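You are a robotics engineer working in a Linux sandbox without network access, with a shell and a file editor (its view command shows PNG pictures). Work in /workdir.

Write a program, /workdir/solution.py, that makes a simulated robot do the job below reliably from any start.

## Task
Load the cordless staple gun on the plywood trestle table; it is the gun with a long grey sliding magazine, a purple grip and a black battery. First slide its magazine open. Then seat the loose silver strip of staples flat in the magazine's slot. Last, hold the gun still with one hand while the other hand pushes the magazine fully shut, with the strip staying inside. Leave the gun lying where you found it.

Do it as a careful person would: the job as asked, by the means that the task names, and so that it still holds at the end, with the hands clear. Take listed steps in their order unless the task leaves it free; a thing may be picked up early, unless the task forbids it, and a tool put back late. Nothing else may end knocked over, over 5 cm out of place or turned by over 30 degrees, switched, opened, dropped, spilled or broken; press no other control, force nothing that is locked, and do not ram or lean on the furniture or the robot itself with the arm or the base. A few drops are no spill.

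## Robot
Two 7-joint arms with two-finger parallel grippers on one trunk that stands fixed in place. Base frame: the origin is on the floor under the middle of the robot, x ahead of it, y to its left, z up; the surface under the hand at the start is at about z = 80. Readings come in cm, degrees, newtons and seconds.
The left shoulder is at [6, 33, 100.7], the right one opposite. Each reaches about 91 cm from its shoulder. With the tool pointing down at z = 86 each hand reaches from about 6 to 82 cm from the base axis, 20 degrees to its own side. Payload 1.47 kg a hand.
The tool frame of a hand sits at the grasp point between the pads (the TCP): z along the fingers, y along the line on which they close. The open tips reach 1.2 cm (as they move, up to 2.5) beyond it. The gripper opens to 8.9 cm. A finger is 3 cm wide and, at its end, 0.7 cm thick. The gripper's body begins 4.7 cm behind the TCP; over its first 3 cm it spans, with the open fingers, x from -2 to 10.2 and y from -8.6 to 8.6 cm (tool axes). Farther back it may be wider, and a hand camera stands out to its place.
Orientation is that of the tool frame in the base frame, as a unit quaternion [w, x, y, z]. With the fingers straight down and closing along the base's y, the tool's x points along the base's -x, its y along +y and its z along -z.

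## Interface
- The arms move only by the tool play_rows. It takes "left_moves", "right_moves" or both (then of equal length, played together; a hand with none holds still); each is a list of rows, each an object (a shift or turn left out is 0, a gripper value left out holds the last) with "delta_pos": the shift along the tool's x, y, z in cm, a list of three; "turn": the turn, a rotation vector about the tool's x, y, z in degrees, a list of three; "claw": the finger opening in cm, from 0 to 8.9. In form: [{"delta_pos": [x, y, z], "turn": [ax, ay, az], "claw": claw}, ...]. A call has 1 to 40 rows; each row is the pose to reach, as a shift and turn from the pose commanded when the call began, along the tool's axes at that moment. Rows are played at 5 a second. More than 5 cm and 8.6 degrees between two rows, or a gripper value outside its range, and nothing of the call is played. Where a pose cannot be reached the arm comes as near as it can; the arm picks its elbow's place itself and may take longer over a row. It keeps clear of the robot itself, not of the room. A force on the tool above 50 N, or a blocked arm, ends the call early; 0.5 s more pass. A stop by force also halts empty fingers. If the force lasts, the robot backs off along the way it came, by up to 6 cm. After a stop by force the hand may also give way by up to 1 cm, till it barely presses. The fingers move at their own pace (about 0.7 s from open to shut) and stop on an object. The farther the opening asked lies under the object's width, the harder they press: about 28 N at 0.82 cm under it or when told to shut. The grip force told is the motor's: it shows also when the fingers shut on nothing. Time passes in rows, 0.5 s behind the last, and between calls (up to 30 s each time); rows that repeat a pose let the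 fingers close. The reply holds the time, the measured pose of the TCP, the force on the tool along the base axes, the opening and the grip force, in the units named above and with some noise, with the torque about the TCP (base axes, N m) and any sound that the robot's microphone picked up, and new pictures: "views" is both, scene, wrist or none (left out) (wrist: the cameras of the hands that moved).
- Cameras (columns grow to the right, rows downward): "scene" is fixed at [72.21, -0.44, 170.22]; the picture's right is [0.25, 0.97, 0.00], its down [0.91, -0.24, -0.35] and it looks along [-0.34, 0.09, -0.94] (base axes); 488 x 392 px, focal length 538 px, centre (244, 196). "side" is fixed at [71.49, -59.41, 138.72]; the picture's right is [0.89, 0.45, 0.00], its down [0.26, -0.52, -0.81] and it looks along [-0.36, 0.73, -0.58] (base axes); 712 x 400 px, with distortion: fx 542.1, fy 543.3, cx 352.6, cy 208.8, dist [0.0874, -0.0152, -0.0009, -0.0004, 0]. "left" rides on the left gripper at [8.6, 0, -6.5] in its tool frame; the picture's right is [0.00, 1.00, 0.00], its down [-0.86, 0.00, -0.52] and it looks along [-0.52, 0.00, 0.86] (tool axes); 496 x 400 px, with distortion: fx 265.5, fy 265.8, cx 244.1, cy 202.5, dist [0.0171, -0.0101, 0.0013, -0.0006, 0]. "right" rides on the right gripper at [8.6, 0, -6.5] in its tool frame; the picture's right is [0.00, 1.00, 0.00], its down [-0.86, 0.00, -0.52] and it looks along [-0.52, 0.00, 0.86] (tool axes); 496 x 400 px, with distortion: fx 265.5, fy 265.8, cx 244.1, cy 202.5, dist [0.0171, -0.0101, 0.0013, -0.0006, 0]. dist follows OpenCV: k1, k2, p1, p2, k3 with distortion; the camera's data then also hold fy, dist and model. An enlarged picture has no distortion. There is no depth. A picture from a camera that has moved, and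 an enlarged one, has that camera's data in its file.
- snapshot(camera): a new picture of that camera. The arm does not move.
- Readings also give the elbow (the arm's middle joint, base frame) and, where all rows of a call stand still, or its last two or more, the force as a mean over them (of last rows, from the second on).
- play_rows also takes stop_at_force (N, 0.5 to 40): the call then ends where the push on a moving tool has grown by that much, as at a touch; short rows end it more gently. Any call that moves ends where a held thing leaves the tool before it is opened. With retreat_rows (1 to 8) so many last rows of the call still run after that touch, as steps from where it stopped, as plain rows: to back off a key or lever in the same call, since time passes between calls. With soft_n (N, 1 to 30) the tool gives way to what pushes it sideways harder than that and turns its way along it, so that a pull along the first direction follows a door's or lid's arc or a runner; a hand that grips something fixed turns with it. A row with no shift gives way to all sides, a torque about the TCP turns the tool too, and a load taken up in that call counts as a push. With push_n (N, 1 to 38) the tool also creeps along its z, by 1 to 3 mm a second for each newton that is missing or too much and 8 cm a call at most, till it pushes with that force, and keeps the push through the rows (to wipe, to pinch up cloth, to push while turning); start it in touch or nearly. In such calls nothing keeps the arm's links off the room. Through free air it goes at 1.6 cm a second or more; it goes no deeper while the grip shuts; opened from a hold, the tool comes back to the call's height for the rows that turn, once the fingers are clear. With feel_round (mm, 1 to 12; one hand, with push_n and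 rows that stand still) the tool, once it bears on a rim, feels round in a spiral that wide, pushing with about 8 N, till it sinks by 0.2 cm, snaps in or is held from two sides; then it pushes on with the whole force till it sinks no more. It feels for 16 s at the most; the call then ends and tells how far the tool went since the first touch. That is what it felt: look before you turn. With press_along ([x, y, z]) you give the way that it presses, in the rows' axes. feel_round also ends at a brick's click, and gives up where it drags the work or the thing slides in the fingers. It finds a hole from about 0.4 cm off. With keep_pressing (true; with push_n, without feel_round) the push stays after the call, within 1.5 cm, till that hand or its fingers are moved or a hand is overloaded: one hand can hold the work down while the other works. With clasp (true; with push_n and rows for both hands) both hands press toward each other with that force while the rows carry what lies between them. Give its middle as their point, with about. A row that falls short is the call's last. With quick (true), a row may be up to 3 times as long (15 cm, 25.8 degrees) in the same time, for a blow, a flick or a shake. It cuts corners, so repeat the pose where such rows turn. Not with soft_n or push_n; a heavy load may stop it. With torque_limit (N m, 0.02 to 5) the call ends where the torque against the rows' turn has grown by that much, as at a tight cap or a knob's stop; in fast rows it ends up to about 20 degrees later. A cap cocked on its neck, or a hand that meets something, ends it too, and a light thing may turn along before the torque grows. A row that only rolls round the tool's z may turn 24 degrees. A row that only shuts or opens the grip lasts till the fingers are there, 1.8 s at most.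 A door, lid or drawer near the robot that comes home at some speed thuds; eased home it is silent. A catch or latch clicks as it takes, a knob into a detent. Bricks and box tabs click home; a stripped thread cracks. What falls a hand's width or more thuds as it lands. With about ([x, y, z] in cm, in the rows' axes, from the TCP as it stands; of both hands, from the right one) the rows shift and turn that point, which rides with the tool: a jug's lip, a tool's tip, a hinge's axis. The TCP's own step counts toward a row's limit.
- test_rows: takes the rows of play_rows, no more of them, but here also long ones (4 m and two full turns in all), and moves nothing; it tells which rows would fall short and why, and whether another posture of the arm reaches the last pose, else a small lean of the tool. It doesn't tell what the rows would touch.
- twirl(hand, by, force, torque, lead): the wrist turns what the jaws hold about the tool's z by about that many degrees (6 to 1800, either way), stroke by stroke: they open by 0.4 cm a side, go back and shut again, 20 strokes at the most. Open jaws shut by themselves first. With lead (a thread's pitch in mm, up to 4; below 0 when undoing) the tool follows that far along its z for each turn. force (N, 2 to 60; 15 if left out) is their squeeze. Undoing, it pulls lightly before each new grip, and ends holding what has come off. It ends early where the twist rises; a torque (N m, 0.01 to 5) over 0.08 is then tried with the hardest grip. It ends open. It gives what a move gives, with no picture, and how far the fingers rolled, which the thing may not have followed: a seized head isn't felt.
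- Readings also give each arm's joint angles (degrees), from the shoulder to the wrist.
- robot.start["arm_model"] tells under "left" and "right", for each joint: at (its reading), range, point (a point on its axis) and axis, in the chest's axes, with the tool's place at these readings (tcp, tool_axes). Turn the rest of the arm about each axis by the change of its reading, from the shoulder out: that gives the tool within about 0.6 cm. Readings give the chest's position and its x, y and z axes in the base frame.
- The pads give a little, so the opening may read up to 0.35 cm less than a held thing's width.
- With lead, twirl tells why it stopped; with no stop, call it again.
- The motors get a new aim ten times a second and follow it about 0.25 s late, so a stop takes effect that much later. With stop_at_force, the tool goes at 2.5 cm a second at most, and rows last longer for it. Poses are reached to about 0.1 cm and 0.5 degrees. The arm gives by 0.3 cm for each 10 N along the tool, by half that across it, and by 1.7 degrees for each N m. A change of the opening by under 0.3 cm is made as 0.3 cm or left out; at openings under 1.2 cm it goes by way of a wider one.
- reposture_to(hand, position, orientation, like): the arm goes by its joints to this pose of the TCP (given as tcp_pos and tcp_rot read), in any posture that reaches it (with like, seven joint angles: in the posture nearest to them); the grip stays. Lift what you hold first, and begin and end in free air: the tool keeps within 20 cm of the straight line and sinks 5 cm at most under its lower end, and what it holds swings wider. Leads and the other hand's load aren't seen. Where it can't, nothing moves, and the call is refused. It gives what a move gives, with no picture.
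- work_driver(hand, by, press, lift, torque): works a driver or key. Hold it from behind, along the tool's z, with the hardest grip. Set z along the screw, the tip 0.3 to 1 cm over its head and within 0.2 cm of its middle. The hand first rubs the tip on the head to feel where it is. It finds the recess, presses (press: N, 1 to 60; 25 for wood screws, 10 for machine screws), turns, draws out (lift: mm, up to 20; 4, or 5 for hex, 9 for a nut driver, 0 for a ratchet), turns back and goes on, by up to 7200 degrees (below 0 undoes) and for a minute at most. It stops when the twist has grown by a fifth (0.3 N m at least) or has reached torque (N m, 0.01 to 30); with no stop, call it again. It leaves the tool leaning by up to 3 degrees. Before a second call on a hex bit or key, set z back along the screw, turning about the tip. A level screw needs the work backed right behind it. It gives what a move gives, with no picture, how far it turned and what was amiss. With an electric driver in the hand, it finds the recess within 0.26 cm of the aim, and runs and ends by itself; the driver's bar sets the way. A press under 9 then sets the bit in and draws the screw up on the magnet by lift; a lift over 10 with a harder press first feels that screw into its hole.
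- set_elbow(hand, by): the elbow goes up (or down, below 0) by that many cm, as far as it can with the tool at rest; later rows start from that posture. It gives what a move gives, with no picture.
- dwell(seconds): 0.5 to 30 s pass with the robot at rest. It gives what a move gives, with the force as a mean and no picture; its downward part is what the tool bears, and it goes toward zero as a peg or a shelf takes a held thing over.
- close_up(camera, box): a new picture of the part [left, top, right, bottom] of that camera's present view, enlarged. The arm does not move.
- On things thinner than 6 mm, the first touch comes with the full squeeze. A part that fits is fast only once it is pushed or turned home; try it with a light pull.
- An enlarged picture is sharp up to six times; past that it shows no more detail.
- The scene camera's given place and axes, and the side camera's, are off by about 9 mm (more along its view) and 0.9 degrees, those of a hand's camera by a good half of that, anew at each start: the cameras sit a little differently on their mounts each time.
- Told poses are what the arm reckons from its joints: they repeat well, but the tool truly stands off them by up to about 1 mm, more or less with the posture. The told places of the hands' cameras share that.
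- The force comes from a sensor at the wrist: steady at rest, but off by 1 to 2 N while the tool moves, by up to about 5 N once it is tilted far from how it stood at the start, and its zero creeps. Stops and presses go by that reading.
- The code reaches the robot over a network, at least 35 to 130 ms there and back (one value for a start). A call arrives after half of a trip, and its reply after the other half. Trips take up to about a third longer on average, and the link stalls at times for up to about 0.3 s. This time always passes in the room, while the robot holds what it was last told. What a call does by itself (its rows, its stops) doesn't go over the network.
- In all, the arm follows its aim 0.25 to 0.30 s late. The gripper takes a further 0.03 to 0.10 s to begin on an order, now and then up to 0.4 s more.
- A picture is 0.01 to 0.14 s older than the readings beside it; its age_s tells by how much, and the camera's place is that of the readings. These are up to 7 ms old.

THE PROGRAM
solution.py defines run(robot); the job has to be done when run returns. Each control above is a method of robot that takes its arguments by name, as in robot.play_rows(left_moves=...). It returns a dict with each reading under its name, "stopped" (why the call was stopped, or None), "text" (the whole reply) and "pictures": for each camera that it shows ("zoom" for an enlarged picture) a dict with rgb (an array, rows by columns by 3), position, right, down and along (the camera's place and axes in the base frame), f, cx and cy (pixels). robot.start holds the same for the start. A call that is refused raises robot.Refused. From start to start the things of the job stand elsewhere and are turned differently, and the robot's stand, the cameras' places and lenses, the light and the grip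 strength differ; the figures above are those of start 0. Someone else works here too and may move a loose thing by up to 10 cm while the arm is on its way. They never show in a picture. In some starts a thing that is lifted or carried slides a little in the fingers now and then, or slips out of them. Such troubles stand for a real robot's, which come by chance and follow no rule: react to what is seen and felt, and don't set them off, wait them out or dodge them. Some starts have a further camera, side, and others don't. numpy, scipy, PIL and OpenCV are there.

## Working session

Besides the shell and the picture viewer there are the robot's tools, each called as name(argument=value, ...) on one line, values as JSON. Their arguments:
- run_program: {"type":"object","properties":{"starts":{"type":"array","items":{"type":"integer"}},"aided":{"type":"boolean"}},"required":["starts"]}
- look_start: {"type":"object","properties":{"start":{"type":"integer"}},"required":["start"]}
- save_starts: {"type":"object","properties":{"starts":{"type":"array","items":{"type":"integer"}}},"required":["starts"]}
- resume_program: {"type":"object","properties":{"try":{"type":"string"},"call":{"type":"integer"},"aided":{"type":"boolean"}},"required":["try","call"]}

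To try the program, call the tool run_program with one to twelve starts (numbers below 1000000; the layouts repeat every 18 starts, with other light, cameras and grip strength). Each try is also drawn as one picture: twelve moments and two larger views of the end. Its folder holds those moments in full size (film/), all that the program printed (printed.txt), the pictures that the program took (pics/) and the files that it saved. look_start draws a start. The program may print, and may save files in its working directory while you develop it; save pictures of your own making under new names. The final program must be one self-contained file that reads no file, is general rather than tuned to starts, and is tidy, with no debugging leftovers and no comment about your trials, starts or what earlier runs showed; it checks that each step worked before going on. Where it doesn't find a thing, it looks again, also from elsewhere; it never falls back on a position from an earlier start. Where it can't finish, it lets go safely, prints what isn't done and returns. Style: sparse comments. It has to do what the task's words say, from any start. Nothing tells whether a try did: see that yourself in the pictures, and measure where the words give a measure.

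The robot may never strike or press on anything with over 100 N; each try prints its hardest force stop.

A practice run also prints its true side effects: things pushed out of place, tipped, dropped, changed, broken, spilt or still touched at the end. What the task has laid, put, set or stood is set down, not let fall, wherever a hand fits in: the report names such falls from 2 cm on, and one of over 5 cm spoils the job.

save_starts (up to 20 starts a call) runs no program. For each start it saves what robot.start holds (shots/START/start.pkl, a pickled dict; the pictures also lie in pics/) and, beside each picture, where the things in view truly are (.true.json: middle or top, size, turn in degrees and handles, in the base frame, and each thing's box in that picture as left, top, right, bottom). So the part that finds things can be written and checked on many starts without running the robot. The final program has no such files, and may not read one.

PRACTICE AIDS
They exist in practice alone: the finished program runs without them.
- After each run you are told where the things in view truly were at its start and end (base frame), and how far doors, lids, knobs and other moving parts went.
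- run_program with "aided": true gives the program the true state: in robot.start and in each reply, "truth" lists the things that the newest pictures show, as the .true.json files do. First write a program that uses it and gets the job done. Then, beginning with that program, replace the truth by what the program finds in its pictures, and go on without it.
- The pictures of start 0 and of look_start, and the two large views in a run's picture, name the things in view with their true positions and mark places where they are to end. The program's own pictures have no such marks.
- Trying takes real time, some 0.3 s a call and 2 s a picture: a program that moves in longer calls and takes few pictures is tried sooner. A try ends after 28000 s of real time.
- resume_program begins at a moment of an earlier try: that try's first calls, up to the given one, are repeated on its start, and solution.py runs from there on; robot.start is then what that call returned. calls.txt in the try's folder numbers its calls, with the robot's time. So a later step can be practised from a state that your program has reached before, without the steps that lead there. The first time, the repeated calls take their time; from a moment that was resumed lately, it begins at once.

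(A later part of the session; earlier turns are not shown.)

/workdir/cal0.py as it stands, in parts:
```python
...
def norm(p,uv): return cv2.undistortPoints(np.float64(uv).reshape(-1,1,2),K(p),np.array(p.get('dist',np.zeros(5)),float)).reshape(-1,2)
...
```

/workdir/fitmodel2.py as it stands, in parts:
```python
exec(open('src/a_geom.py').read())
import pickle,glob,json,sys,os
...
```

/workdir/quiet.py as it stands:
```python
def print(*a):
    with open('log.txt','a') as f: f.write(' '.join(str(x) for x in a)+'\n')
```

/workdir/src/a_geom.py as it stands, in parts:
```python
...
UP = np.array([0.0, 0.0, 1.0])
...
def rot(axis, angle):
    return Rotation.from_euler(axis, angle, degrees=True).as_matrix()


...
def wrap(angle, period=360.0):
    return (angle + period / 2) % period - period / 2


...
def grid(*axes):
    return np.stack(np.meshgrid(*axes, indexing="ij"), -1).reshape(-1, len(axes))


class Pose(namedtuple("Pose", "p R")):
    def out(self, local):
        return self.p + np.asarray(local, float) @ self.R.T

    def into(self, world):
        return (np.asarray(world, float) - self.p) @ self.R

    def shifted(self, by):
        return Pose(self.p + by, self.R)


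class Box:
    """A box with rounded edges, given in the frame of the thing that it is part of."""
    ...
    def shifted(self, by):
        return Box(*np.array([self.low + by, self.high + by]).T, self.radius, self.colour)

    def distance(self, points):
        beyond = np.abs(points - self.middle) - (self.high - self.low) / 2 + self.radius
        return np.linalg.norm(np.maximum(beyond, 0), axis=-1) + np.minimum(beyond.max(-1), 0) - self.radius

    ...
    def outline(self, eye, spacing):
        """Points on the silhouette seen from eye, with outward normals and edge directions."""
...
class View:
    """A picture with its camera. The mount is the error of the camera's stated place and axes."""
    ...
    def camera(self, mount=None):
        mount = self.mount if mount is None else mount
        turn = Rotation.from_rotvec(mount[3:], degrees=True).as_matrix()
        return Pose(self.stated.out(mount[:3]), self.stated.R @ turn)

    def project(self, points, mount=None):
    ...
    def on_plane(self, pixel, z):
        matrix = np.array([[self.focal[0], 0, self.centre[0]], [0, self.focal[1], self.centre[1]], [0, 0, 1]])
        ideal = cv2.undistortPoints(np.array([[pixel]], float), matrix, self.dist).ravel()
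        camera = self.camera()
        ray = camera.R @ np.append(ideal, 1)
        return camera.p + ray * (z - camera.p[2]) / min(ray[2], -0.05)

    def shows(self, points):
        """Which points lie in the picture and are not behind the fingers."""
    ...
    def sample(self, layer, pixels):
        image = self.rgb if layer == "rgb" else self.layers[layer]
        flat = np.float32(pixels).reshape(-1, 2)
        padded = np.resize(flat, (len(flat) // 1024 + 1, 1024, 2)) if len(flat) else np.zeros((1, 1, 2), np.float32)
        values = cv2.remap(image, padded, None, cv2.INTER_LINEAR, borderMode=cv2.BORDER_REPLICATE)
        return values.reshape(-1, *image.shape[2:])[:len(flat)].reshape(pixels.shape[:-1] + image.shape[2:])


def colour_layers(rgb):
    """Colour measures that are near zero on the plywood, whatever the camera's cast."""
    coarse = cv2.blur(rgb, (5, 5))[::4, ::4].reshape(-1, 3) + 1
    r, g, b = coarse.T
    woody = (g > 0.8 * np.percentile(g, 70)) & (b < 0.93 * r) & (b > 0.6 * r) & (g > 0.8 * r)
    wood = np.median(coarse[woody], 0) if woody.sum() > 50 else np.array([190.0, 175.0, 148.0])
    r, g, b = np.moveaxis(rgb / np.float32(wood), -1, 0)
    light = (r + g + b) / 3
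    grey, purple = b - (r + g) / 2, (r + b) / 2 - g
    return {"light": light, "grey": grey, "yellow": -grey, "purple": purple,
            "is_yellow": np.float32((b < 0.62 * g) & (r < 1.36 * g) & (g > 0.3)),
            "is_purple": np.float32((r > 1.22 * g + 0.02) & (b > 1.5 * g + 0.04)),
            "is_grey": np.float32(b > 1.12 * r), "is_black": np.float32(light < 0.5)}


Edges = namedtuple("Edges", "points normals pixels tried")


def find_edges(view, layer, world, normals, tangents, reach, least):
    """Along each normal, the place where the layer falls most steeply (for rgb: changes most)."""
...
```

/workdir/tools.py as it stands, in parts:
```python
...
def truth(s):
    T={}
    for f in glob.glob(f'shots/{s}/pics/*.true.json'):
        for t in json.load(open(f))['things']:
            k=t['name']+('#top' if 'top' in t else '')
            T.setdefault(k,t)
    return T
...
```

```bash
cd /workdir; python - <<'E'
s=open('src/a_geom.py').read()
s=s.replace('''Edges = namedtuple("Edges", "points normals pixels tried")


''','')
open('src/a_geom.py','w').write(s)
E
cat > src/b_gun.py <<'E'


GUN_PARTS = {
    "housing": Box((-15.37, -0.9), (-12.38, -6.7), (0.0, 5.3), 2.0, "grey"),
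    "handle": Box((-13.7, -9.9), (-8.0, 5.5), (0.8, 4.4), 1.5),
    "collar": Box((-14.3, -9.32), (5.5, 8.02), (0.2, 5.15), 0.65, "purple"),
    "battery": Box((-14.3, -9.3), (8.05, 13.8), (0.1, 5.1), 0.6),
    "catch": Box((-12.92, -10.7), (10.63, 13.26), (4.95, 5.7), 0.25, "yellow"),
    "trigger": Box((-9.45, -8.36), (-5.76, -3.25), (1.6, 3.0), 0.2, "yellow"),
    "strut": Box((-9.9, -1.4), (6.0, 8.0), (0.6, 2.4), 0.2),
    "rail": Box((-1.8, 1.8), (-7.5, 7.9), (0.5, 2.3), 0.2),
    "nose": Box((-1.9, 5.1), (-11.0, -8.5), (1.5, 3.7)),
    "tray": Box((-1.4, 1.4), (-5.4, 5.4), (2.4, 4.3)),
    "tab": Box((-1.6, 1.6), (5.7, 6.71), (2.42, 5.68), 0.3, "yellow"),
}
GUN_MARKS = (
    ("is_purple", grid([-13, -11.8, -10.6], [6.3, 7.2], [5.1])),
    ("is_yellow", grid([-12.4, -11.2], [11.3, 12.6], [5.7])),
    ("is_yellow", grid([-8.9], [-5.1, -4.5, -3.9], [2.8])),
    ("is_black", grid([-12.5, -11.1], [-5, -2, 1, 4], [4.2])),
    ("is_grey", grid([-13, -8, -3], [-11.3, -7.7], [4.6])),
)
TRAVEL, SLOT_FLOOR, SLOT_RIM = 11.0, 2.7, 4.3
SLIDE = np.array([0.0, 1.0, 0.0])


class Gun(namedtuple("Gun", "x y z yaw slide")):
    @property
    def pose(self):
        return Pose(np.array(self[:3]), rot("z", self.yaw))

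    @property
    def parts(self):
        return {name: box.shifted(SLIDE * self.slide) if name in ("tray", "tab") else box
                for name, box in GUN_PARTS.items()}

    def clearance(self, points):
        local = self.pose.into(points)
        return np.min([box.distance(local) for box in self.parts.values()], 0)

    def hides(self, points, eye, but=None, margin=0.0):
        points, eye = self.pose.into(points), self.pose.into(eye)
        return np.any([box.hides(points, eye, margin) for name, box in self.parts.items() if name != but], 0)


def share(view, layer, points):
    return np.mean(view.sample(layer, view.project(points)) * view.shows(points), -1)


def spot_gun(view, table):
    """The rough pose of the gun in one picture, tried around each purple patch, and its score."""
    _, _, stats, middles = cv2.connectedComponentsWithStats(np.uint8(view.layers["is_purple"]))
    best, trials = (0.0, None), grid(np.linspace(-2, 2, 9), np.linspace(-2, 2, 9), np.arange(-180, 180, 3.0))
    turns = rot("z", trials[:, 2:])
    for k in 1 + np.argsort(-stats[1:, cv2.CC_STAT_AREA])[:5]:
        if stats[k, cv2.CC_STAT_AREA] < 25:
            break
        collar = view.on_plane(middles[k], table + 4.5) * [1, 1, 0] + UP * table
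        origins = collar + trials * [1, 1, 0] - turns @ (GUN_PARTS["collar"].middle * [1, 1, 0])
        scores = np.mean([share(view, layer, origins[:, None] + points @ turns.transpose(0, 2, 1))
                          for layer, points in GUN_MARKS], 0)
        top = scores > scores.max() - 0.03
        yaw = trials[scores.argmax(), 2]
        if scores.max() > best[0]:
            best = scores.max(), Gun(*origins[top].mean(0), yaw + wrap(trials[top, 2] - yaw).mean(), 0.0)
    return best


def spot_tab(view, gun):
    """The gun with its magazine as far out as the yellow tab shows it, or None."""
    slides = np.arange(-1.5, TRAVEL + 1.6, 0.1)
    top = grid([-1, -0.5, 0, 0.5, 1], [5.9, 6.2, 6.5], [5.6])
    scores = share(view, "is_yellow", gun.pose.out(top + slides[:, None, None] * SLIDE))
    return gun._replace(slide=slides[scores > scores.max() - 0.05].mean()) if scores.max() > 0.5 else None


def gun_edges(view, gun, reach):
    """Outline points of the coloured parts and where the picture has them."""
    eye, found = view.camera().p, []
    for name, box in gun.parts.items():
        if box.colour:
            points, normals, tangents = box.outline(gun.pose.into(eye), 0.4)
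            world = gun.pose.out(points)
            seen = view.shows(world) & ~gun.hides(world, eye, name, 0.05) & (points[:, 2] > 0.5)
            if seen.any():
                edges = find_edges(view, box.colour, world[seen], normals[seen] @ gun.pose.R.T,
                                   tangents[seen] @ gun.pose.R.T, reach, 0.04 if box.colour == "grey" else 0.07)
                sliding = np.full(seen.sum(), name == "tab")
                found.append((points[seen] - np.outer(sliding, SLIDE * gun.slide), sliding, *edges))
    return [np.concatenate(column) for column in zip(*found)]


def fit_gun(views, gun, mount, calibrate=False):
    """Fit the gun's outline to the pictures; to calibrate frees its height and the camera's mount too.

    Returns the gun, the mount and the share of the outline that matches.
    """
    start = np.r_[gun, mount]
    leeway = np.array([1, 1, 2, 3, 1, 0.5, 0.5, 0.6, 0.6, 0.6, 0.6])
    free = np.arange(11) if calibrate else np.array([0, 1, 3, 4])

    def unpack(change):
        state = start.copy()
        state[free] += change * leeway[free]
        return Gun(*state[:5]), state[5:]

    def misses(change):
        trial, trial_mount = unpack(change)
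        return np.concatenate([np.sum(across * (view.project(
            trial.pose.out(points + np.outer(sliding, SLIDE * trial.slide)), trial_mount) - pixels), -1)
            for view, (points, sliding, across, pixels, _) in seen])

    change = np.zeros(len(free))
    for reach in (18, 12, 7, 4, 3):
        gun, mount = unpack(change)
        for view in views:
            view.mount = mount
        seen = [(view, edges) for view in views if (edges := gun_edges(view, gun, reach))]
        if not seen:
            return gun, mount, 0.0
        good = np.concatenate([edges[4] for _, edges in seen])
        change = least_squares(lambda c: np.r_[misses(c)[good], c], change, loss="cauchy",
                               f_scale=max(0.7, reach / 4), max_nfev=12).x
    return *unpack(change), np.sum(good & (np.abs(misses(change)) < 1.5)) / max(len(good), 40)
E
cat > t_gun.py <<'E'
for f in('a_geom','b_gun'): exec(open(f'src/{f}.py').read())
import pickle,glob,os,time,tools
for s in range(18):
    S=tools.start(s); t=tools.truth(s)['staple gun magazine#top']['top']; o=[]
    for c,p in S['pictures'].items():
        t0=time.time(); v=View(p); sc,g=spot_gun(v,80.)
        o.append(f"{c} {sc:.2f} "+('-' if g is None else f"({g.x-t[0]:.1f},{g.y-t[1]:.1f},{g.yaw:.0f})"))
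    print(s,' | '.join(o),round(time.time()-t0,2))
MO=pickle.load(open('mounts.pkl','rb'))
for f in sorted(glob.glob('runs/0[01][09]_start*/data.pkl')):
    D={p['name']:p for p in pickle.load(open(f,'rb'))};m0=MO[os.path.dirname(f)]
    t=D['g0']['truth']['staple gun magazine#top']['top']
    mk=lambda n,m=None:View(D[n],m,Pose(*D[n]['tool']),D[n]['gap'])
    V=[mk(n) for n in('g0','g90','g180')]
    sp=[spot_gun(v,80.) for v in V]; g=spot_tab(V[2],sp[2][1])
    t0=time.time(); g,m,q=fit_gun(V,g,np.zeros(6),True)
    print(f[5:16],[round(a[0],2) for a in sp],np.round(np.array(g)-[t[0],t[1],80,0,0],2),np.round(m-m0,2),round(q,2),round(time.time()-t0,1))
    for n in('tab','held2','seated','seated180','end'):
        v=mk(n,m); g1=spot_tab(v,g); tr=D[n]['truth']
        if g1 is None: g1=g._replace(slide=11)
        g2,_,q=fit_gun([v],g1,m)
        print('    ',n,np.round(np.array(g2)-[t[0],t[1],80,0,0],2),round(q,2),tr['staple gun magazine']['now'] if 'staple gun magazine' in tr else None,end=';')
    print()
E
python t_gun.py
```

```text
0 scene 1.00 (-0.1,0.6,2) | right 0.78 (-0.5,0.3,4) | left 0.35 (-1.5,16.1,66) | side 1.00 (-0.9,0.4,0) 0.04
1 scene 1.00 (-0.3,-1.0,1) | right 0.82 (-0.6,-0.2,4) | left 0.36 (-0.9,16.3,67) | side 1.00 (-0.7,0.3,2) 0.04
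2 scene 0.66 (-0.2,0.7,-2) | right 0.87 (-0.1,1.1,3) | left 0.48 (-0.4,1.9,6) | side 1.00 (-0.9,0.5,2) 0.07
3 scene 0.97 (1.3,1.3,0) | right 0.79 (-0.2,-0.8,0) | left 0.40 (-0.4,16.8,59) | side 0.99 (0.1,-0.4,1) 0.04
4 scene 0.97 (1.3,0.2,-1) | right 0.96 (-0.1,-0.4,2) | left 0.64 (-0.6,1.2,0) | side 1.00 (1.1,0.1,-1) 0.04
5 scene 0.99 (1.1,-0.3,0) | right 0.85 (-0.1,-0.3,2) | left 0.39 (-3.3,16.5,80) | side 1.00 (1.1,-0.8,0) 0.04
6 scene 0.82 (-1.9,-1.6,0) | right 1.00 (0.3,-0.7,2) | left 0.58 (-0.2,0.3,0) | side 1.00 (-0.7,-0.3,0) 0.04
7 scene 0.97 (-0.0,-0.3,0) | right 0.88 (0.0,-0.6,0) | left 0.57 (-0.5,0.9,0) | side 0.60 (-1.2,-3.4,1) 0.04
8 scene 1.00 (-1.5,-0.5,-2) | right 0.89 (-0.2,0.1,1) | left 0.45 (3.5,15.6,51) | side 0.83 (-0.5,0.2,2) 0.07
9 scene 0.92 (-0.4,0.5,0) | right 0.72 (0.6,-0.9,0) | left 0.00 - | side 0.96 (-1.1,0.1,0) 0.07
10 scene 0.99 (1.8,2.8,0) | right 0.43 (-1.5,5.6,35) | left 0.00 - | side 1.00 (0.2,0.1,1) 0.04
11 scene 1.00 (0.5,-1.2,-1) | right 0.74 (-0.8,0.3,4) | left 0.39 (-4.8,16.2,82) | side 0.96 (1.1,-1.1,1) 0.04
12 scene 0.82 (0.8,1.2,1) | right 0.68 (-1.3,1.7,10) | left 0.45 (2.1,15.9,61) | side 1.00 (0.5,-0.7,0) 0.04
13 scene 0.97 (-1.0,-0.7,-2) | right 0.75 (-0.5,0.3,6) | left 0.32 (-2.3,15.9,71) | side 1.00 (0.7,-0.5,0) 0.04
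14 scene 0.98 (-1.1,3.0,0) | right 0.90 (-0.3,1.0,2) | left 0.42 (-0.8,17.0,63) | side 1.00 (-0.1,0.0,1) 0.07
15 scene 0.99 (-1.1,-0.2,0) | right 0.77 (-0.5,-0.1,1) | left 0.67 (-0.5,0.0,0) | side 1.00 (-0.6,0.3,0) 0.04
16 scene 0.81 (-1.4,-0.0,0) | right 0.67 (-0.0,-0.6,3) | left 0.40 (-3.8,16.6,82) | side 1.00 (-0.2,-0.9,0) 0.04
17 scene 0.78 (-0.4,0.1,0) | right 0.80 (-0.9,0.6,6) | left 0.37 (-1.0,15.4,65) | side 1.00 (0.3,-0.6,2) 0.06
009_start5/ [np.float32(0.95), np.float32(0.8), np.float32(1.0)] [-0.08 -0.12  0.06 -0.17 -0.01] [-0.07 -0.1  -0.15 -0.37  0.19  0.11] 0.88 0.2
     tab [-0.12 -0.45  0.06 -0.96  0.34] 0.56 0.0;     held2 [-0.17 -0.02  0.06  0.27 11.13] 0.22 11.0;     seated [-0.17 -0.07  0.06  0.08 10.86] 0.68 10.81;     seated180 [-0.12  0.05  0.06  0.11 10.81] 0.82 10.81;     end [-0.09  0.15  0.06  0.22 -0.03] 0.86 0.0;
010_start1/ [np.float32(0.9), np.float32(0.8), np.float32(1.0)] [ 0.08  0.02 -0.1  -0.13 -0.02] [ 0.02 -0.07  0.03 -0.13 -0.12  0.16] 0.89 0.2
     tab [-0.02 -0.05 -0.1  -0.36  0.1 ] 0.84 0.0;     held2 [ 0.12  0.28 -0.1   1.14 11.  ] 0.2 11.0;     seated [-0.03  0.17 -0.1   0.4  11.04] 0.82 11.0;     seated180 [-0.08  0.15 -0.1   0.19 11.02] 0.78 11.0;     end [-0.01  0.19 -0.1   0.42 -0.04] 0.9 0.0;
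010_start10 [np.float32(0.83), np.float32(0.79), np.float32(0.97)] [-0.06  0.04 -0.46 -0.45 -0.02] [-0.06 -0.29  0.23 -0.27  0.04  0.42] 0.92 0.2
     tab [-0.16 -0.06 -0.46 -0.82  0.16] 0.82 0.0;     held2 [-0.31  0.22 -0.46  0.28 11.28] 0.28 11.0;     seated [ 0.23 -0.06 -0.46 -2.98 11.2 ] 0.92 10.98;     seated180 [ 0.38  0.05 -0.46 -2.43 11.07] 0.76 10.98;     end [ 0.2   0.18 -0.46  0.17 -0.  ] 0.96 0.0;
010_start12 [np.float32(0.77), np.float32(0.8), np.float32(0.98)] [ 0.06  0.03 -0.3  -0.45 -0.02] [ 0.02 -0.15  0.17 -0.03 -0.13  0.41] 0.9 0.2
     tab [ 0.03  0.06 -0.3  -0.44  0.03] 0.85 0.0;     held2 [ 0.03  0.2  -0.3   0.39 11.  ] 0.25 11.0;     seated [-0.17  0.06 -0.3  -0.35 11.11] 0.88 11.0;     seated180 [-0.08  0.12 -0.3  -0.22 11.02] 0.78 11.0;     end [ 0.01  0.16 -0.3   0.05 -0.04] 0.94 0.0;
010_start13 [np.float32(0.93), np.float32(0.8), np.float32(1.0)] [-0.07 -0.16  0.37 -1.19 -0.01] [ 0.11  0.15 -0.43 -0.18 -0.58  1.07] 0.89 0.2
     tab [-0.15 -0.02  0.37 -1.32  0.06] 0.82 0.0;     held2 [-0.27  0.14  0.37 -0.17 11.  ] 0.12 11.0;     seated [ 0.18  0.08  0.37 -2.6  11.13] 0.85 10.98;     seated180 [ 0.33  0.15  0.37 -2.37 11.01] 0.81 10.98;     end [ 0.28 -0.01  0.37 -0.81  0.04] 0.93 0.0;
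010_start15 [np.float32(0.85), np.float32(0.8), np.float32(1.0)] [ 0.02  0.09 -0.52  0.01 -0.03] [ 0.01 -0.33  0.34 -0.19 -0.05 -0.01] 0.9 0.2
     tab [-0.    0.1  -0.52  0.06 -0.02] 0.85 0.0;     held2 [-0.02  0.3  -0.52  1.63 11.  ] 0.28 11.0;     seated [-0.15  0.22 -0.52  0.83 11.03] 0.85 10.99;     seated180 [-0.18  0.24 -0.52  0.76 11.03] 0.78 10.99;     end [-0.09  0.33 -0.52  0.99 -0.06] 0.94 0.0;
010_start2/ [np.float32(0.97), np.float32(0.8), np.float32(1.0)] [-0.02  0.14 -0.25  0.18 -0.02] [-0.12 -0.19  0.07 -0.27  0.3   0.02] 0.89 0.2
     tab [ 0.    0.04 -0.25 -0.13  0.1 ] 0.85 0.0;     held2 [-0.08  0.07 -0.25 -0.07 11.  ] 0.22 11.0;     seated [-0.21 -0.32 -0.25 -1.9  11.36] 0.88 10.99;     seated180 [ 0.09 -0.04 -0.25 -0.82 11.08] 0.77 10.99;     end [ 0.04 -0.02 -0.25 -0.27  0.06] 0.91 0.0;
010_start3/ [np.float32(0.75), np.float32(0.73), np.float32(0.9)] [ 0.06  0.09 -0.69  0.12 -0.01] [-0.09 -0.43  0.52 -0.24  0.22 -0.01] 0.91 0.2
     tab [ 0.01 -0.03 -0.69 -0.28  0.13] 0.85 0.0;     held2 [ 0.1   0.24 -0.69  1.16 12.55] 0.35 11.0;     seated [ 0.25 -0.03 -0.69 -0.88 11.06] 0.9 10.99;     seated180 [ 2.400e-01  1.000e-02 -6.900e-01 -9.400e-01  1.105e+01] 0.81 10.99;     end [ 0.08  0.16 -0.69  0.57 -0.01] 0.92 0.0;
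010_start6/ [np.float32(0.76), np.float32(0.73), np.float32(0.9)] [-0.07 -0.08 -0.71  0.24 -0.01] [-0.06 -0.41  0.57 -0.13  0.17 -0.26] 0.92 0.2
     tab [-0.1  -0.21 -0.71 -0.03  0.1 ] 0.85 0.0;     held2 [ 0.04  0.07 -0.71  1.18 11.  ] 0.38 11.0;     seated [-0.07  0.02 -0.71  0.71 11.01] 0.92 11.0;     seated180 [-1.700e-01 -1.000e-02 -7.100e-01  3.300e-01  1.104e+01] 0.79 11.0;     end [-0.14  0.06 -0.71  0.76 -0.03] 0.94 0.0;
010_start7/ [np.float32(0.75), np.float32(0.73), np.float32(0.9)] [-0.03  0.05 -0.66  0.14 -0.02] [-0.04 -0.42  0.46 -0.28  0.09 -0.1 ] 0.91 0.2
     tab [-0.04 -0.12 -0.66 -0.17  0.09] 0.82 0.0;     held2 [ 0.06  0.17 -0.66  1.15 11.  ] 0.28 11.0;     seated [-0.18  0.06 -0.66  0.23 11.11] 0.82 11.0;     seated180 [-0.13  0.14 -0.66  0.3  11.06] 0.78 11.0;     end [-0.1   0.16 -0.66  0.54  0.  ] 0.98 0.0;
010_start8/ [np.float32(0.82), np.float32(0.73), np.float32(0.9)] [-0.03  0.01 -0.9   0.02 -0.01] [-0.02 -0.5   0.68 -0.17  0.01 -0.03] 0.88 0.2
     tab [-0.1  -0.08 -0.9  -0.25  0.09] 0.84 0.0;     held2 [-0.02  0.22 -0.9   0.9  11.  ] 0.22 11.0;     seated [-0.16  0.16 -0.9   0.45 11.06] 0.82 11.0;     seated180 [-0.2   0.18 -0.9   0.28 11.05] 0.79 11.0;     end [-0.18  0.16 -0.9   0.53 -0.02] 0.91 0.0;
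```

```bash
cd /workdir; cat > src/c_strip.py <<'E'


LENGTH, WIDTH, HEIGHT = 9.0, 1.1, 0.8
Sighting = namedtuple("Sighting", "pose score")


def top_outline(width, height):
    """Points round the strip's top face, with their normals and which of the four sides they are on."""
    along, across = np.linspace(-4.2, 4.2, 22), np.linspace(-0.22, 0.22, 5)
    sides = [(grid(along, [s * width / 2], [height / 2]), (0, s, 0)) for s in (-1, 1)]
    sides += [(grid([s * LENGTH / 2], across, [height / 2]), (s, 0, 0)) for s in (-1, 1)]
    side = np.concatenate([np.full(len(points), k) for k, (points, _) in enumerate(sides)])
    return np.concatenate([points for points, _ in sides]), np.array([n for _, n in sides], float)[side], side


def fit_strip(view, place, leeway, reach, gun=None, section=(WIDTH, HEIGHT)):
    """Fit the strip's top face to a picture; place turns three numbers, zero at first, into its pose."""
    points, normals, side = top_outline(*section)
    change = np.zeros(3)
    for pixels_off in np.geomspace(max(reach, 2.5), 2.5, 4):
        pose = place(change * leeway)
        world = pose.out(points)
        seen = view.shows(world)
        if gun is not None:
            seen &= ~gun.hides(world, view.camera().p)
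        across, pixels, good = find_edges(view, "rgb", world, normals @ pose.R.T,
                                          np.cross(UP, normals) @ pose.R.T, pixels_off, 0.045)

        def misses(trial):
            return np.sum(across * (view.project(place(trial * leeway).out(points)) - pixels), -1)

        change = least_squares(lambda c: np.r_[misses(c)[good & seen], c], change, loss="cauchy",
                               f_scale=max(0.8, pixels_off / 3), max_nfev=10).x
    met = good & seen & (np.abs(misses(change)) < 1.3 + 0.04 * view.focal[0] / np.linalg.norm(view.camera().p - pose.p))
    shares = np.sort([met[side == k].sum() / max(seen[side == k].sum(), 0.6 * np.sum(side == k)) for k in range(4)])
    return Sighting(place(change * leeway), float(shares @ [0.4, 0.3, 0.15, 0.15]))


def fit_lying_strip(view, pose, gun, reach):
    """The strip on the table near this pose, scored down where it is not grey or goes on past its ends."""
    fits = []
    for section in ((WIDTH, HEIGHT), (HEIGHT, WIDTH)):
        middle = np.r_[pose.p[:2], gun.z + section[1] / 2]
        fits.append(fit_strip(view, lambda c: Pose(middle + [c[0], c[1], 0], rot("z", c[2]) @ pose.R),
                              np.array([0.6, 0.6, 4.0]), reach, gun, section))
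    pose, score = fits[fits[1].score > fits[0].score + 0.05]
    top = view.project(pose.out(grid(np.linspace(-4, 4, 17), [0], [0.4])))
    tint = np.median(view.sample("grey", top) / np.maximum(view.sample("light", top), 0.2))
    around = pose.out(np.r_[grid(np.linspace(-5, 5, 11), [-1.7, 1.7], [-0.4]), grid([-6, 6], [-0.5, 0, 0.5], [-0.4])])
    around = around[view.shows(around) & ~gun.hides(around, view.camera().p, margin=0.2)]
    wood = share(view, "is_wood", around) if len(around) else 0.0
    return Sighting(pose, score * np.interp(tint, [-0.08, 0.0, 0.26, 0.34], [0, 1, 1, 0]) * min(1.0, wood / 0.45))


def strip_outlines(view, gun, middle, radius, count):
    """Poses where the table, seen from straight above, shows a rectangle of the strip's size."""
    cell = 0.15
    steps = np.arange(-radius, radius, cell)
    plane = np.r_[middle[:2], gun.z + 0.7] + grid(steps, steps, [0])[:, [1, 0, 2]]
    plane = plane.reshape(len(steps), len(steps), 3)
    image = view.sample("rgb", view.project(plane))
    sparse = plane[1::3, 1::3]
    valid = view.shows(sparse) & ~gun.hides(sparse, view.camera().p, margin=-0.2)
    valid = cv2.resize(np.float32(valid), image.shape[:2], interpolation=cv2.INTER_NEAREST)
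    size, found = int(len(steps) * 1.42), []

    def at(layer, u, v):
        return np.roll(layer, (-round(v / cell), -round(u / cell)), (0, 1))

    def edges(turned, blur, axis):
        smooth = cv2.blur(turned, blur)
        change = np.roll(smooth, 1, axis) - np.roll(smooth, -1, axis)
        return np.minimum(np.sqrt(cv2.transform(change * change, np.ones((1, 3)))) / 55, 1)

    for yaw in np.arange(0, 180, 4.0):
        matrix = cv2.getRotationMatrix2D((len(steps) / 2, len(steps) / 2), yaw, 1)
        matrix[:, 2] += (size - len(steps)) / 2
        turned, inside = (cv2.warpAffine(layer, matrix, (size, size)) for layer in (image, valid))
        long_edges, short_edges = edges(turned, (5, 1), 0) * inside, edges(turned, (1, 5), 1) * inside
        long_edges = cv2.dilate(long_edges, np.ones((3, 1)))
        ends = cv2.dilate(short_edges, np.ones((1, 5)))
        pairs = np.minimum(at(long_edges, 0, -0.55), at(long_edges, 0, 0.55))
        beyond = cv2.blur(pairs, (11, 1))
        score = (cv2.blur(pairs, (55, 1)) * (0.6 + 0.2 * at(ends, -4.5, 0) + 0.2 * at(ends, 4.5, 0))
                 - 0.25 * (at(beyond, -5.7, 0) + at(beyond, 5.7, 0))
                 - 0.3 * cv2.blur(cv2.erode(short_edges, np.ones((3, 1))), (45, 1)))
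        back = cv2.invertAffineTransform(matrix)
        for v, u in np.argwhere((score > 0.25) & (score == cv2.dilate(score, np.ones((9, 21))))):
            place = np.r_[middle[:2] - radius + cell * (back @ [u, v, 1]), gun.z + HEIGHT / 2]
            found.append((score[v, u], Pose(place, rot("z", yaw))))
    poses = []
    for _, pose in sorted(found, key=lambda item: -item[0]):
        if len(poses) < count and all(np.linalg.norm(pose.p - other.p) > 1.0 for other in poses):
            poses.append(pose)
    return poses


def spot_strips(view, gun, middle, radius):
    """What may be the strip within radius of middle, the likeliest first."""
    sightings = [fit_lying_strip(view, pose, gun, 4) for pose in strip_outlines(view, gun, middle, radius, 8)]
    return sorted(sightings, key=lambda sighting: -sighting.score)
E
python - <<'E'
s=open('/workdir/src/a_geom.py').read()
s=s.replace('''"is_black": np.float32(light < 0.5)}''','''"is_black": np.float32(light < 0.5),
            "is_wood": np.float32((light > 0.35) & (grey < 0.05 * light) & (grey > -0.22 * light))}''')
open('/workdir/src/a_geom.py','w').write(s)
E
cat > t_strip.py <<'E'
for f in('a_geom','b_gun','c_strip'): exec(open(f'src/{f}.py').read())
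import pickle,glob,os,time,tools,sys
MO=pickle.load(open('mounts.pkl','rb'))
def show(tag,v,g,s,mid,rad,tol=1.0):
    c=np.array(s['centre']); P=Pose(c,rot('z',s['yaw'])); pts=P.out(grid(np.linspace(-4.5,4.5,10),[0],[.4]))
    vis=np.mean(v.shows(pts)&~g.hides(pts,v.camera().p))
    t0=time.time(); S=spot_strips(v,g,mid,rad)
    good=[a for a in S if np.linalg.norm((a.pose.p-c)[:2])<tol]; bad=[a for a in S if np.linalg.norm((a.pose.p-c)[:2])>=max(tol,3)]
    o=f"{tag} v{vis:.1f} "
    if good:
        a=good[0]; e=P.into(a.pose.p); o+=f"{a.score:.2f}({e[0]:.2f},{e[1]:.2f},{wrap(np.degrees(np.arctan2(a.pose.R[1,0],a.pose.R[0,0]))-s['yaw'],180):.0f}{'S' if a.pose.p[2]>g.z+.5 else ''})"
    else: o+='MISS' if vis>.95 else '-'
    if bad and bad[0].score>.3: o+=f" x{bad[0].score:.2f}@{np.round(g.pose.into(bad[0].pose.p)[:2]).astype(int).tolist()}"
    return o
if __name__=='__main__':
  t0=time.time()
  for f in sorted(glob.glob('runs/0[01][09]_start*/data.pkl')):
    L=pickle.load(open(f,'rb'));m=MO[os.path.dirname(f)]
    t=L[0]['truth']['staple gun magazine#top']['top']; o=[]
    s=None
    for p in L:
        s=p['truth'].get('staple strip',s); n=p['name']
        if n not in('survey180','survey90','near','low','around') or s is None: continue
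        g=Gun(t[0],t[1],80,0,11)
        v=View(p,m,Pose(*p['tool']),p['gap'])
        o.append(show(n,v,g,s,v.on_plane((244,170),80),28 if n[0]=='s' else 14))
    print(f[5:16],' | '.join(o))
  print(time.time()-t0)
E
python t_strip.py
```

```text
009_start5/ survey180 v1.0 0.58(-0.03,-0.06,-0) x0.47@[-13, 47] | survey90 v0.6 0.58(0.42,0.01,-1) x0.62@[-13, 47] | near v1.0 0.96(-0.09,-0.00,-0) | low v1.0 1.00(-0.01,-0.00,-0) x0.36@[-5, 29] | around v1.0 0.59(-0.08,0.02,-0)
010_start1/ survey180 v1.0 0.54(-0.11,-0.36,0) x0.46@[-19, 8] | survey90 v0.5 - | near v1.0 0.95(0.01,0.06,-1) x0.58@[15, 34] | low v1.0 0.96(-0.02,0.08,0) x0.44@[15, 33] | around v1.0 0.96(-0.02,0.06,0) x0.62@[15, 34]
010_start10 survey180 v0.8 0.57(-0.13,-0.01,1) x0.87@[-16, 46] | survey90 v1.0 0.98(-0.11,0.01,-0) x0.45@[14, 34] | near v1.0 0.95(0.08,0.04,0) x0.55@[10, 41] | low v1.0 MISS x0.57@[-4, 37] | around v0.9 0.60(0.57,0.02,-0)
010_start12 survey180 v1.0 0.92(-0.16,-0.25,1) x0.59@[-15, 51] | survey90 v0.4 - x0.59@[15, 34] | near v1.0 0.60(-0.49,-0.07,-0) x0.48@[-3, 13] | low v1.0 1.00(-0.05,-0.07,-0) x0.31@[-7, 32] | around v1.0 1.00(-0.01,-0.08,-0) x0.38@[-8, 23]
010_start13 survey180 v0.3 - x0.71@[-15, 46] | survey90 v1.0 0.88(0.19,-0.02,1S) x0.49@[14, 34] | near v1.0 0.98(-0.02,-0.01,1) | low v0.6 0.35(0.09,-0.11,-0) x0.42@[1, 22] | around v0.4 0.24(-0.85,-0.06,-0)
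010_start15 survey180 v1.0 0.82(-0.13,-0.08,-2) x0.47@[-20, 41] | survey90 v0.0 - x0.69@[-17, 41] | near v1.0 0.98(0.01,0.03,-1) | low v1.0 1.00(-0.05,0.06,-1) | around v1.0 0.60(0.21,0.05,-0)
010_start2/ survey180 v0.9 0.56(0.00,0.17,-1) x0.53@[-20, 42] | survey90 v0.9 0.57(-0.02,0.14,0) x0.49@[-20, 42] | near v1.0 1.00(0.08,0.16,0) x0.35@[6, 27] | low v0.9 0.60(-0.08,0.40,0) | around v0.6 0.28(-0.60,0.11,-0)
010_start3/ survey180 v0.8 - x0.84@[-16, 46] | survey90 v0.3 - x0.58@[15, 34] | near v1.0 1.00(-0.00,-0.02,-1) x0.35@[-25, 11] | low v1.0 0.92(0.01,-0.03,-0) x0.39@[-20, 22] | around v1.0 0.95(0.04,-0.06,-0) x0.30@[-20, 23]
010_start6/ survey180 v1.0 0.90(0.07,-0.01,-2) x0.56@[-15, 46] | survey90 v1.0 0.67(0.58,-0.08,-1) x0.47@[-20, 42] | near v1.0 0.98(0.14,-0.07,-1) x0.51@[-20, 42] | low v1.0 0.98(0.09,-0.03,-0) | around v1.0 0.60(0.31,-0.05,-0) x0.34@[-20, 38]
010_start7/ survey180 v1.0 0.69(-0.24,-0.04,0) x0.40@[-14, 46] | survey90 v1.0 0.59(0.33,0.03,-0) x0.45@[15, 34] | near v1.0 0.83(-0.13,0.01,-0) x0.35@[-17, 46] | low v1.0 0.91(-0.03,0.02,0) x0.35@[-19, 43] | around v1.0 0.55(0.61,0.02,0)
010_start8/ survey180 v1.0 1.00(-0.15,0.09,1) x0.48@[-2, 39] | survey90 v0.3 - x0.38@[-20, 42] | near v1.0 1.00(-0.06,0.03,1) | low v1.0 0.98(0.03,0.03,0) | around v1.0 0.96(-0.03,0.05,0)
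35.77678442001343
```

```bash
cd /workdir; cat > v_strip.py <<'E'
for f in('a_geom','b_gun','c_strip'): exec(open(f'src/{f}.py').read())
import pickle,glob,os
MO=pickle.load(open('mounts.pkl','rb'))
def crop(v,pose,sec=(1.1,.8),size=(300,420),txt=''):
    pts,_,_=top_outline(*sec); px=v.project(pose.out(pts)); c=(px.max(0)+px.min(0))/2
    k=min(np.array(size)/(px.max(0)-px.min(0)+30))
    M=np.array([[k,0,size[0]/2-k*c[0]],[0,k,size[1]/2-k*c[1]]])
    im=cv2.warpAffine(np.uint8(v.rgb),M,size,flags=cv2.INTER_CUBIC)[...,::-1].copy()
    for q in px@M[:,:2].T+M[:,2]: cv2.circle(im,tuple(int(round(a)) for a in q),1,(0,0,255),-1)
    cv2.putText(im,txt,(3,15),0,.5,(255,0,0),1); return im
def sheet(ims,out,cols=6):
    while len(ims)%cols: ims.append(ims[0]*0)
    cv2.imwrite(out,np.vstack([np.hstack(ims[i:i+cols]) for i in range(0,len(ims),cols)]))
if __name__=='__main__':
  ims=[]
  for r,n in [('009_start5','around'),('010_start12','near'),('010_start15','around'),('010_start6','around'),('010_start7','around'),('010_start2','low'),('010_start1','survey180'),('009_start5','survey180'),('010_start7','survey90'),('010_start6','survey90'),('010_start7','survey180'),('010_start10','low')]:
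    D={p['name']:p for p in pickle.load(open(f'runs/{r}/data.pkl','rb'))}; p=D[n]; s=p['truth']['staple strip']
    v=View(p,MO['runs/'+r],Pose(*p['tool']),p['gap'])
    ims.append(crop(v,Pose(np.array(s['centre']),rot('z',s['yaw'])),txt=r+n))
  sheet(ims,'pics/s.png')
E
python v_strip.py
```

```text
(no output)
```

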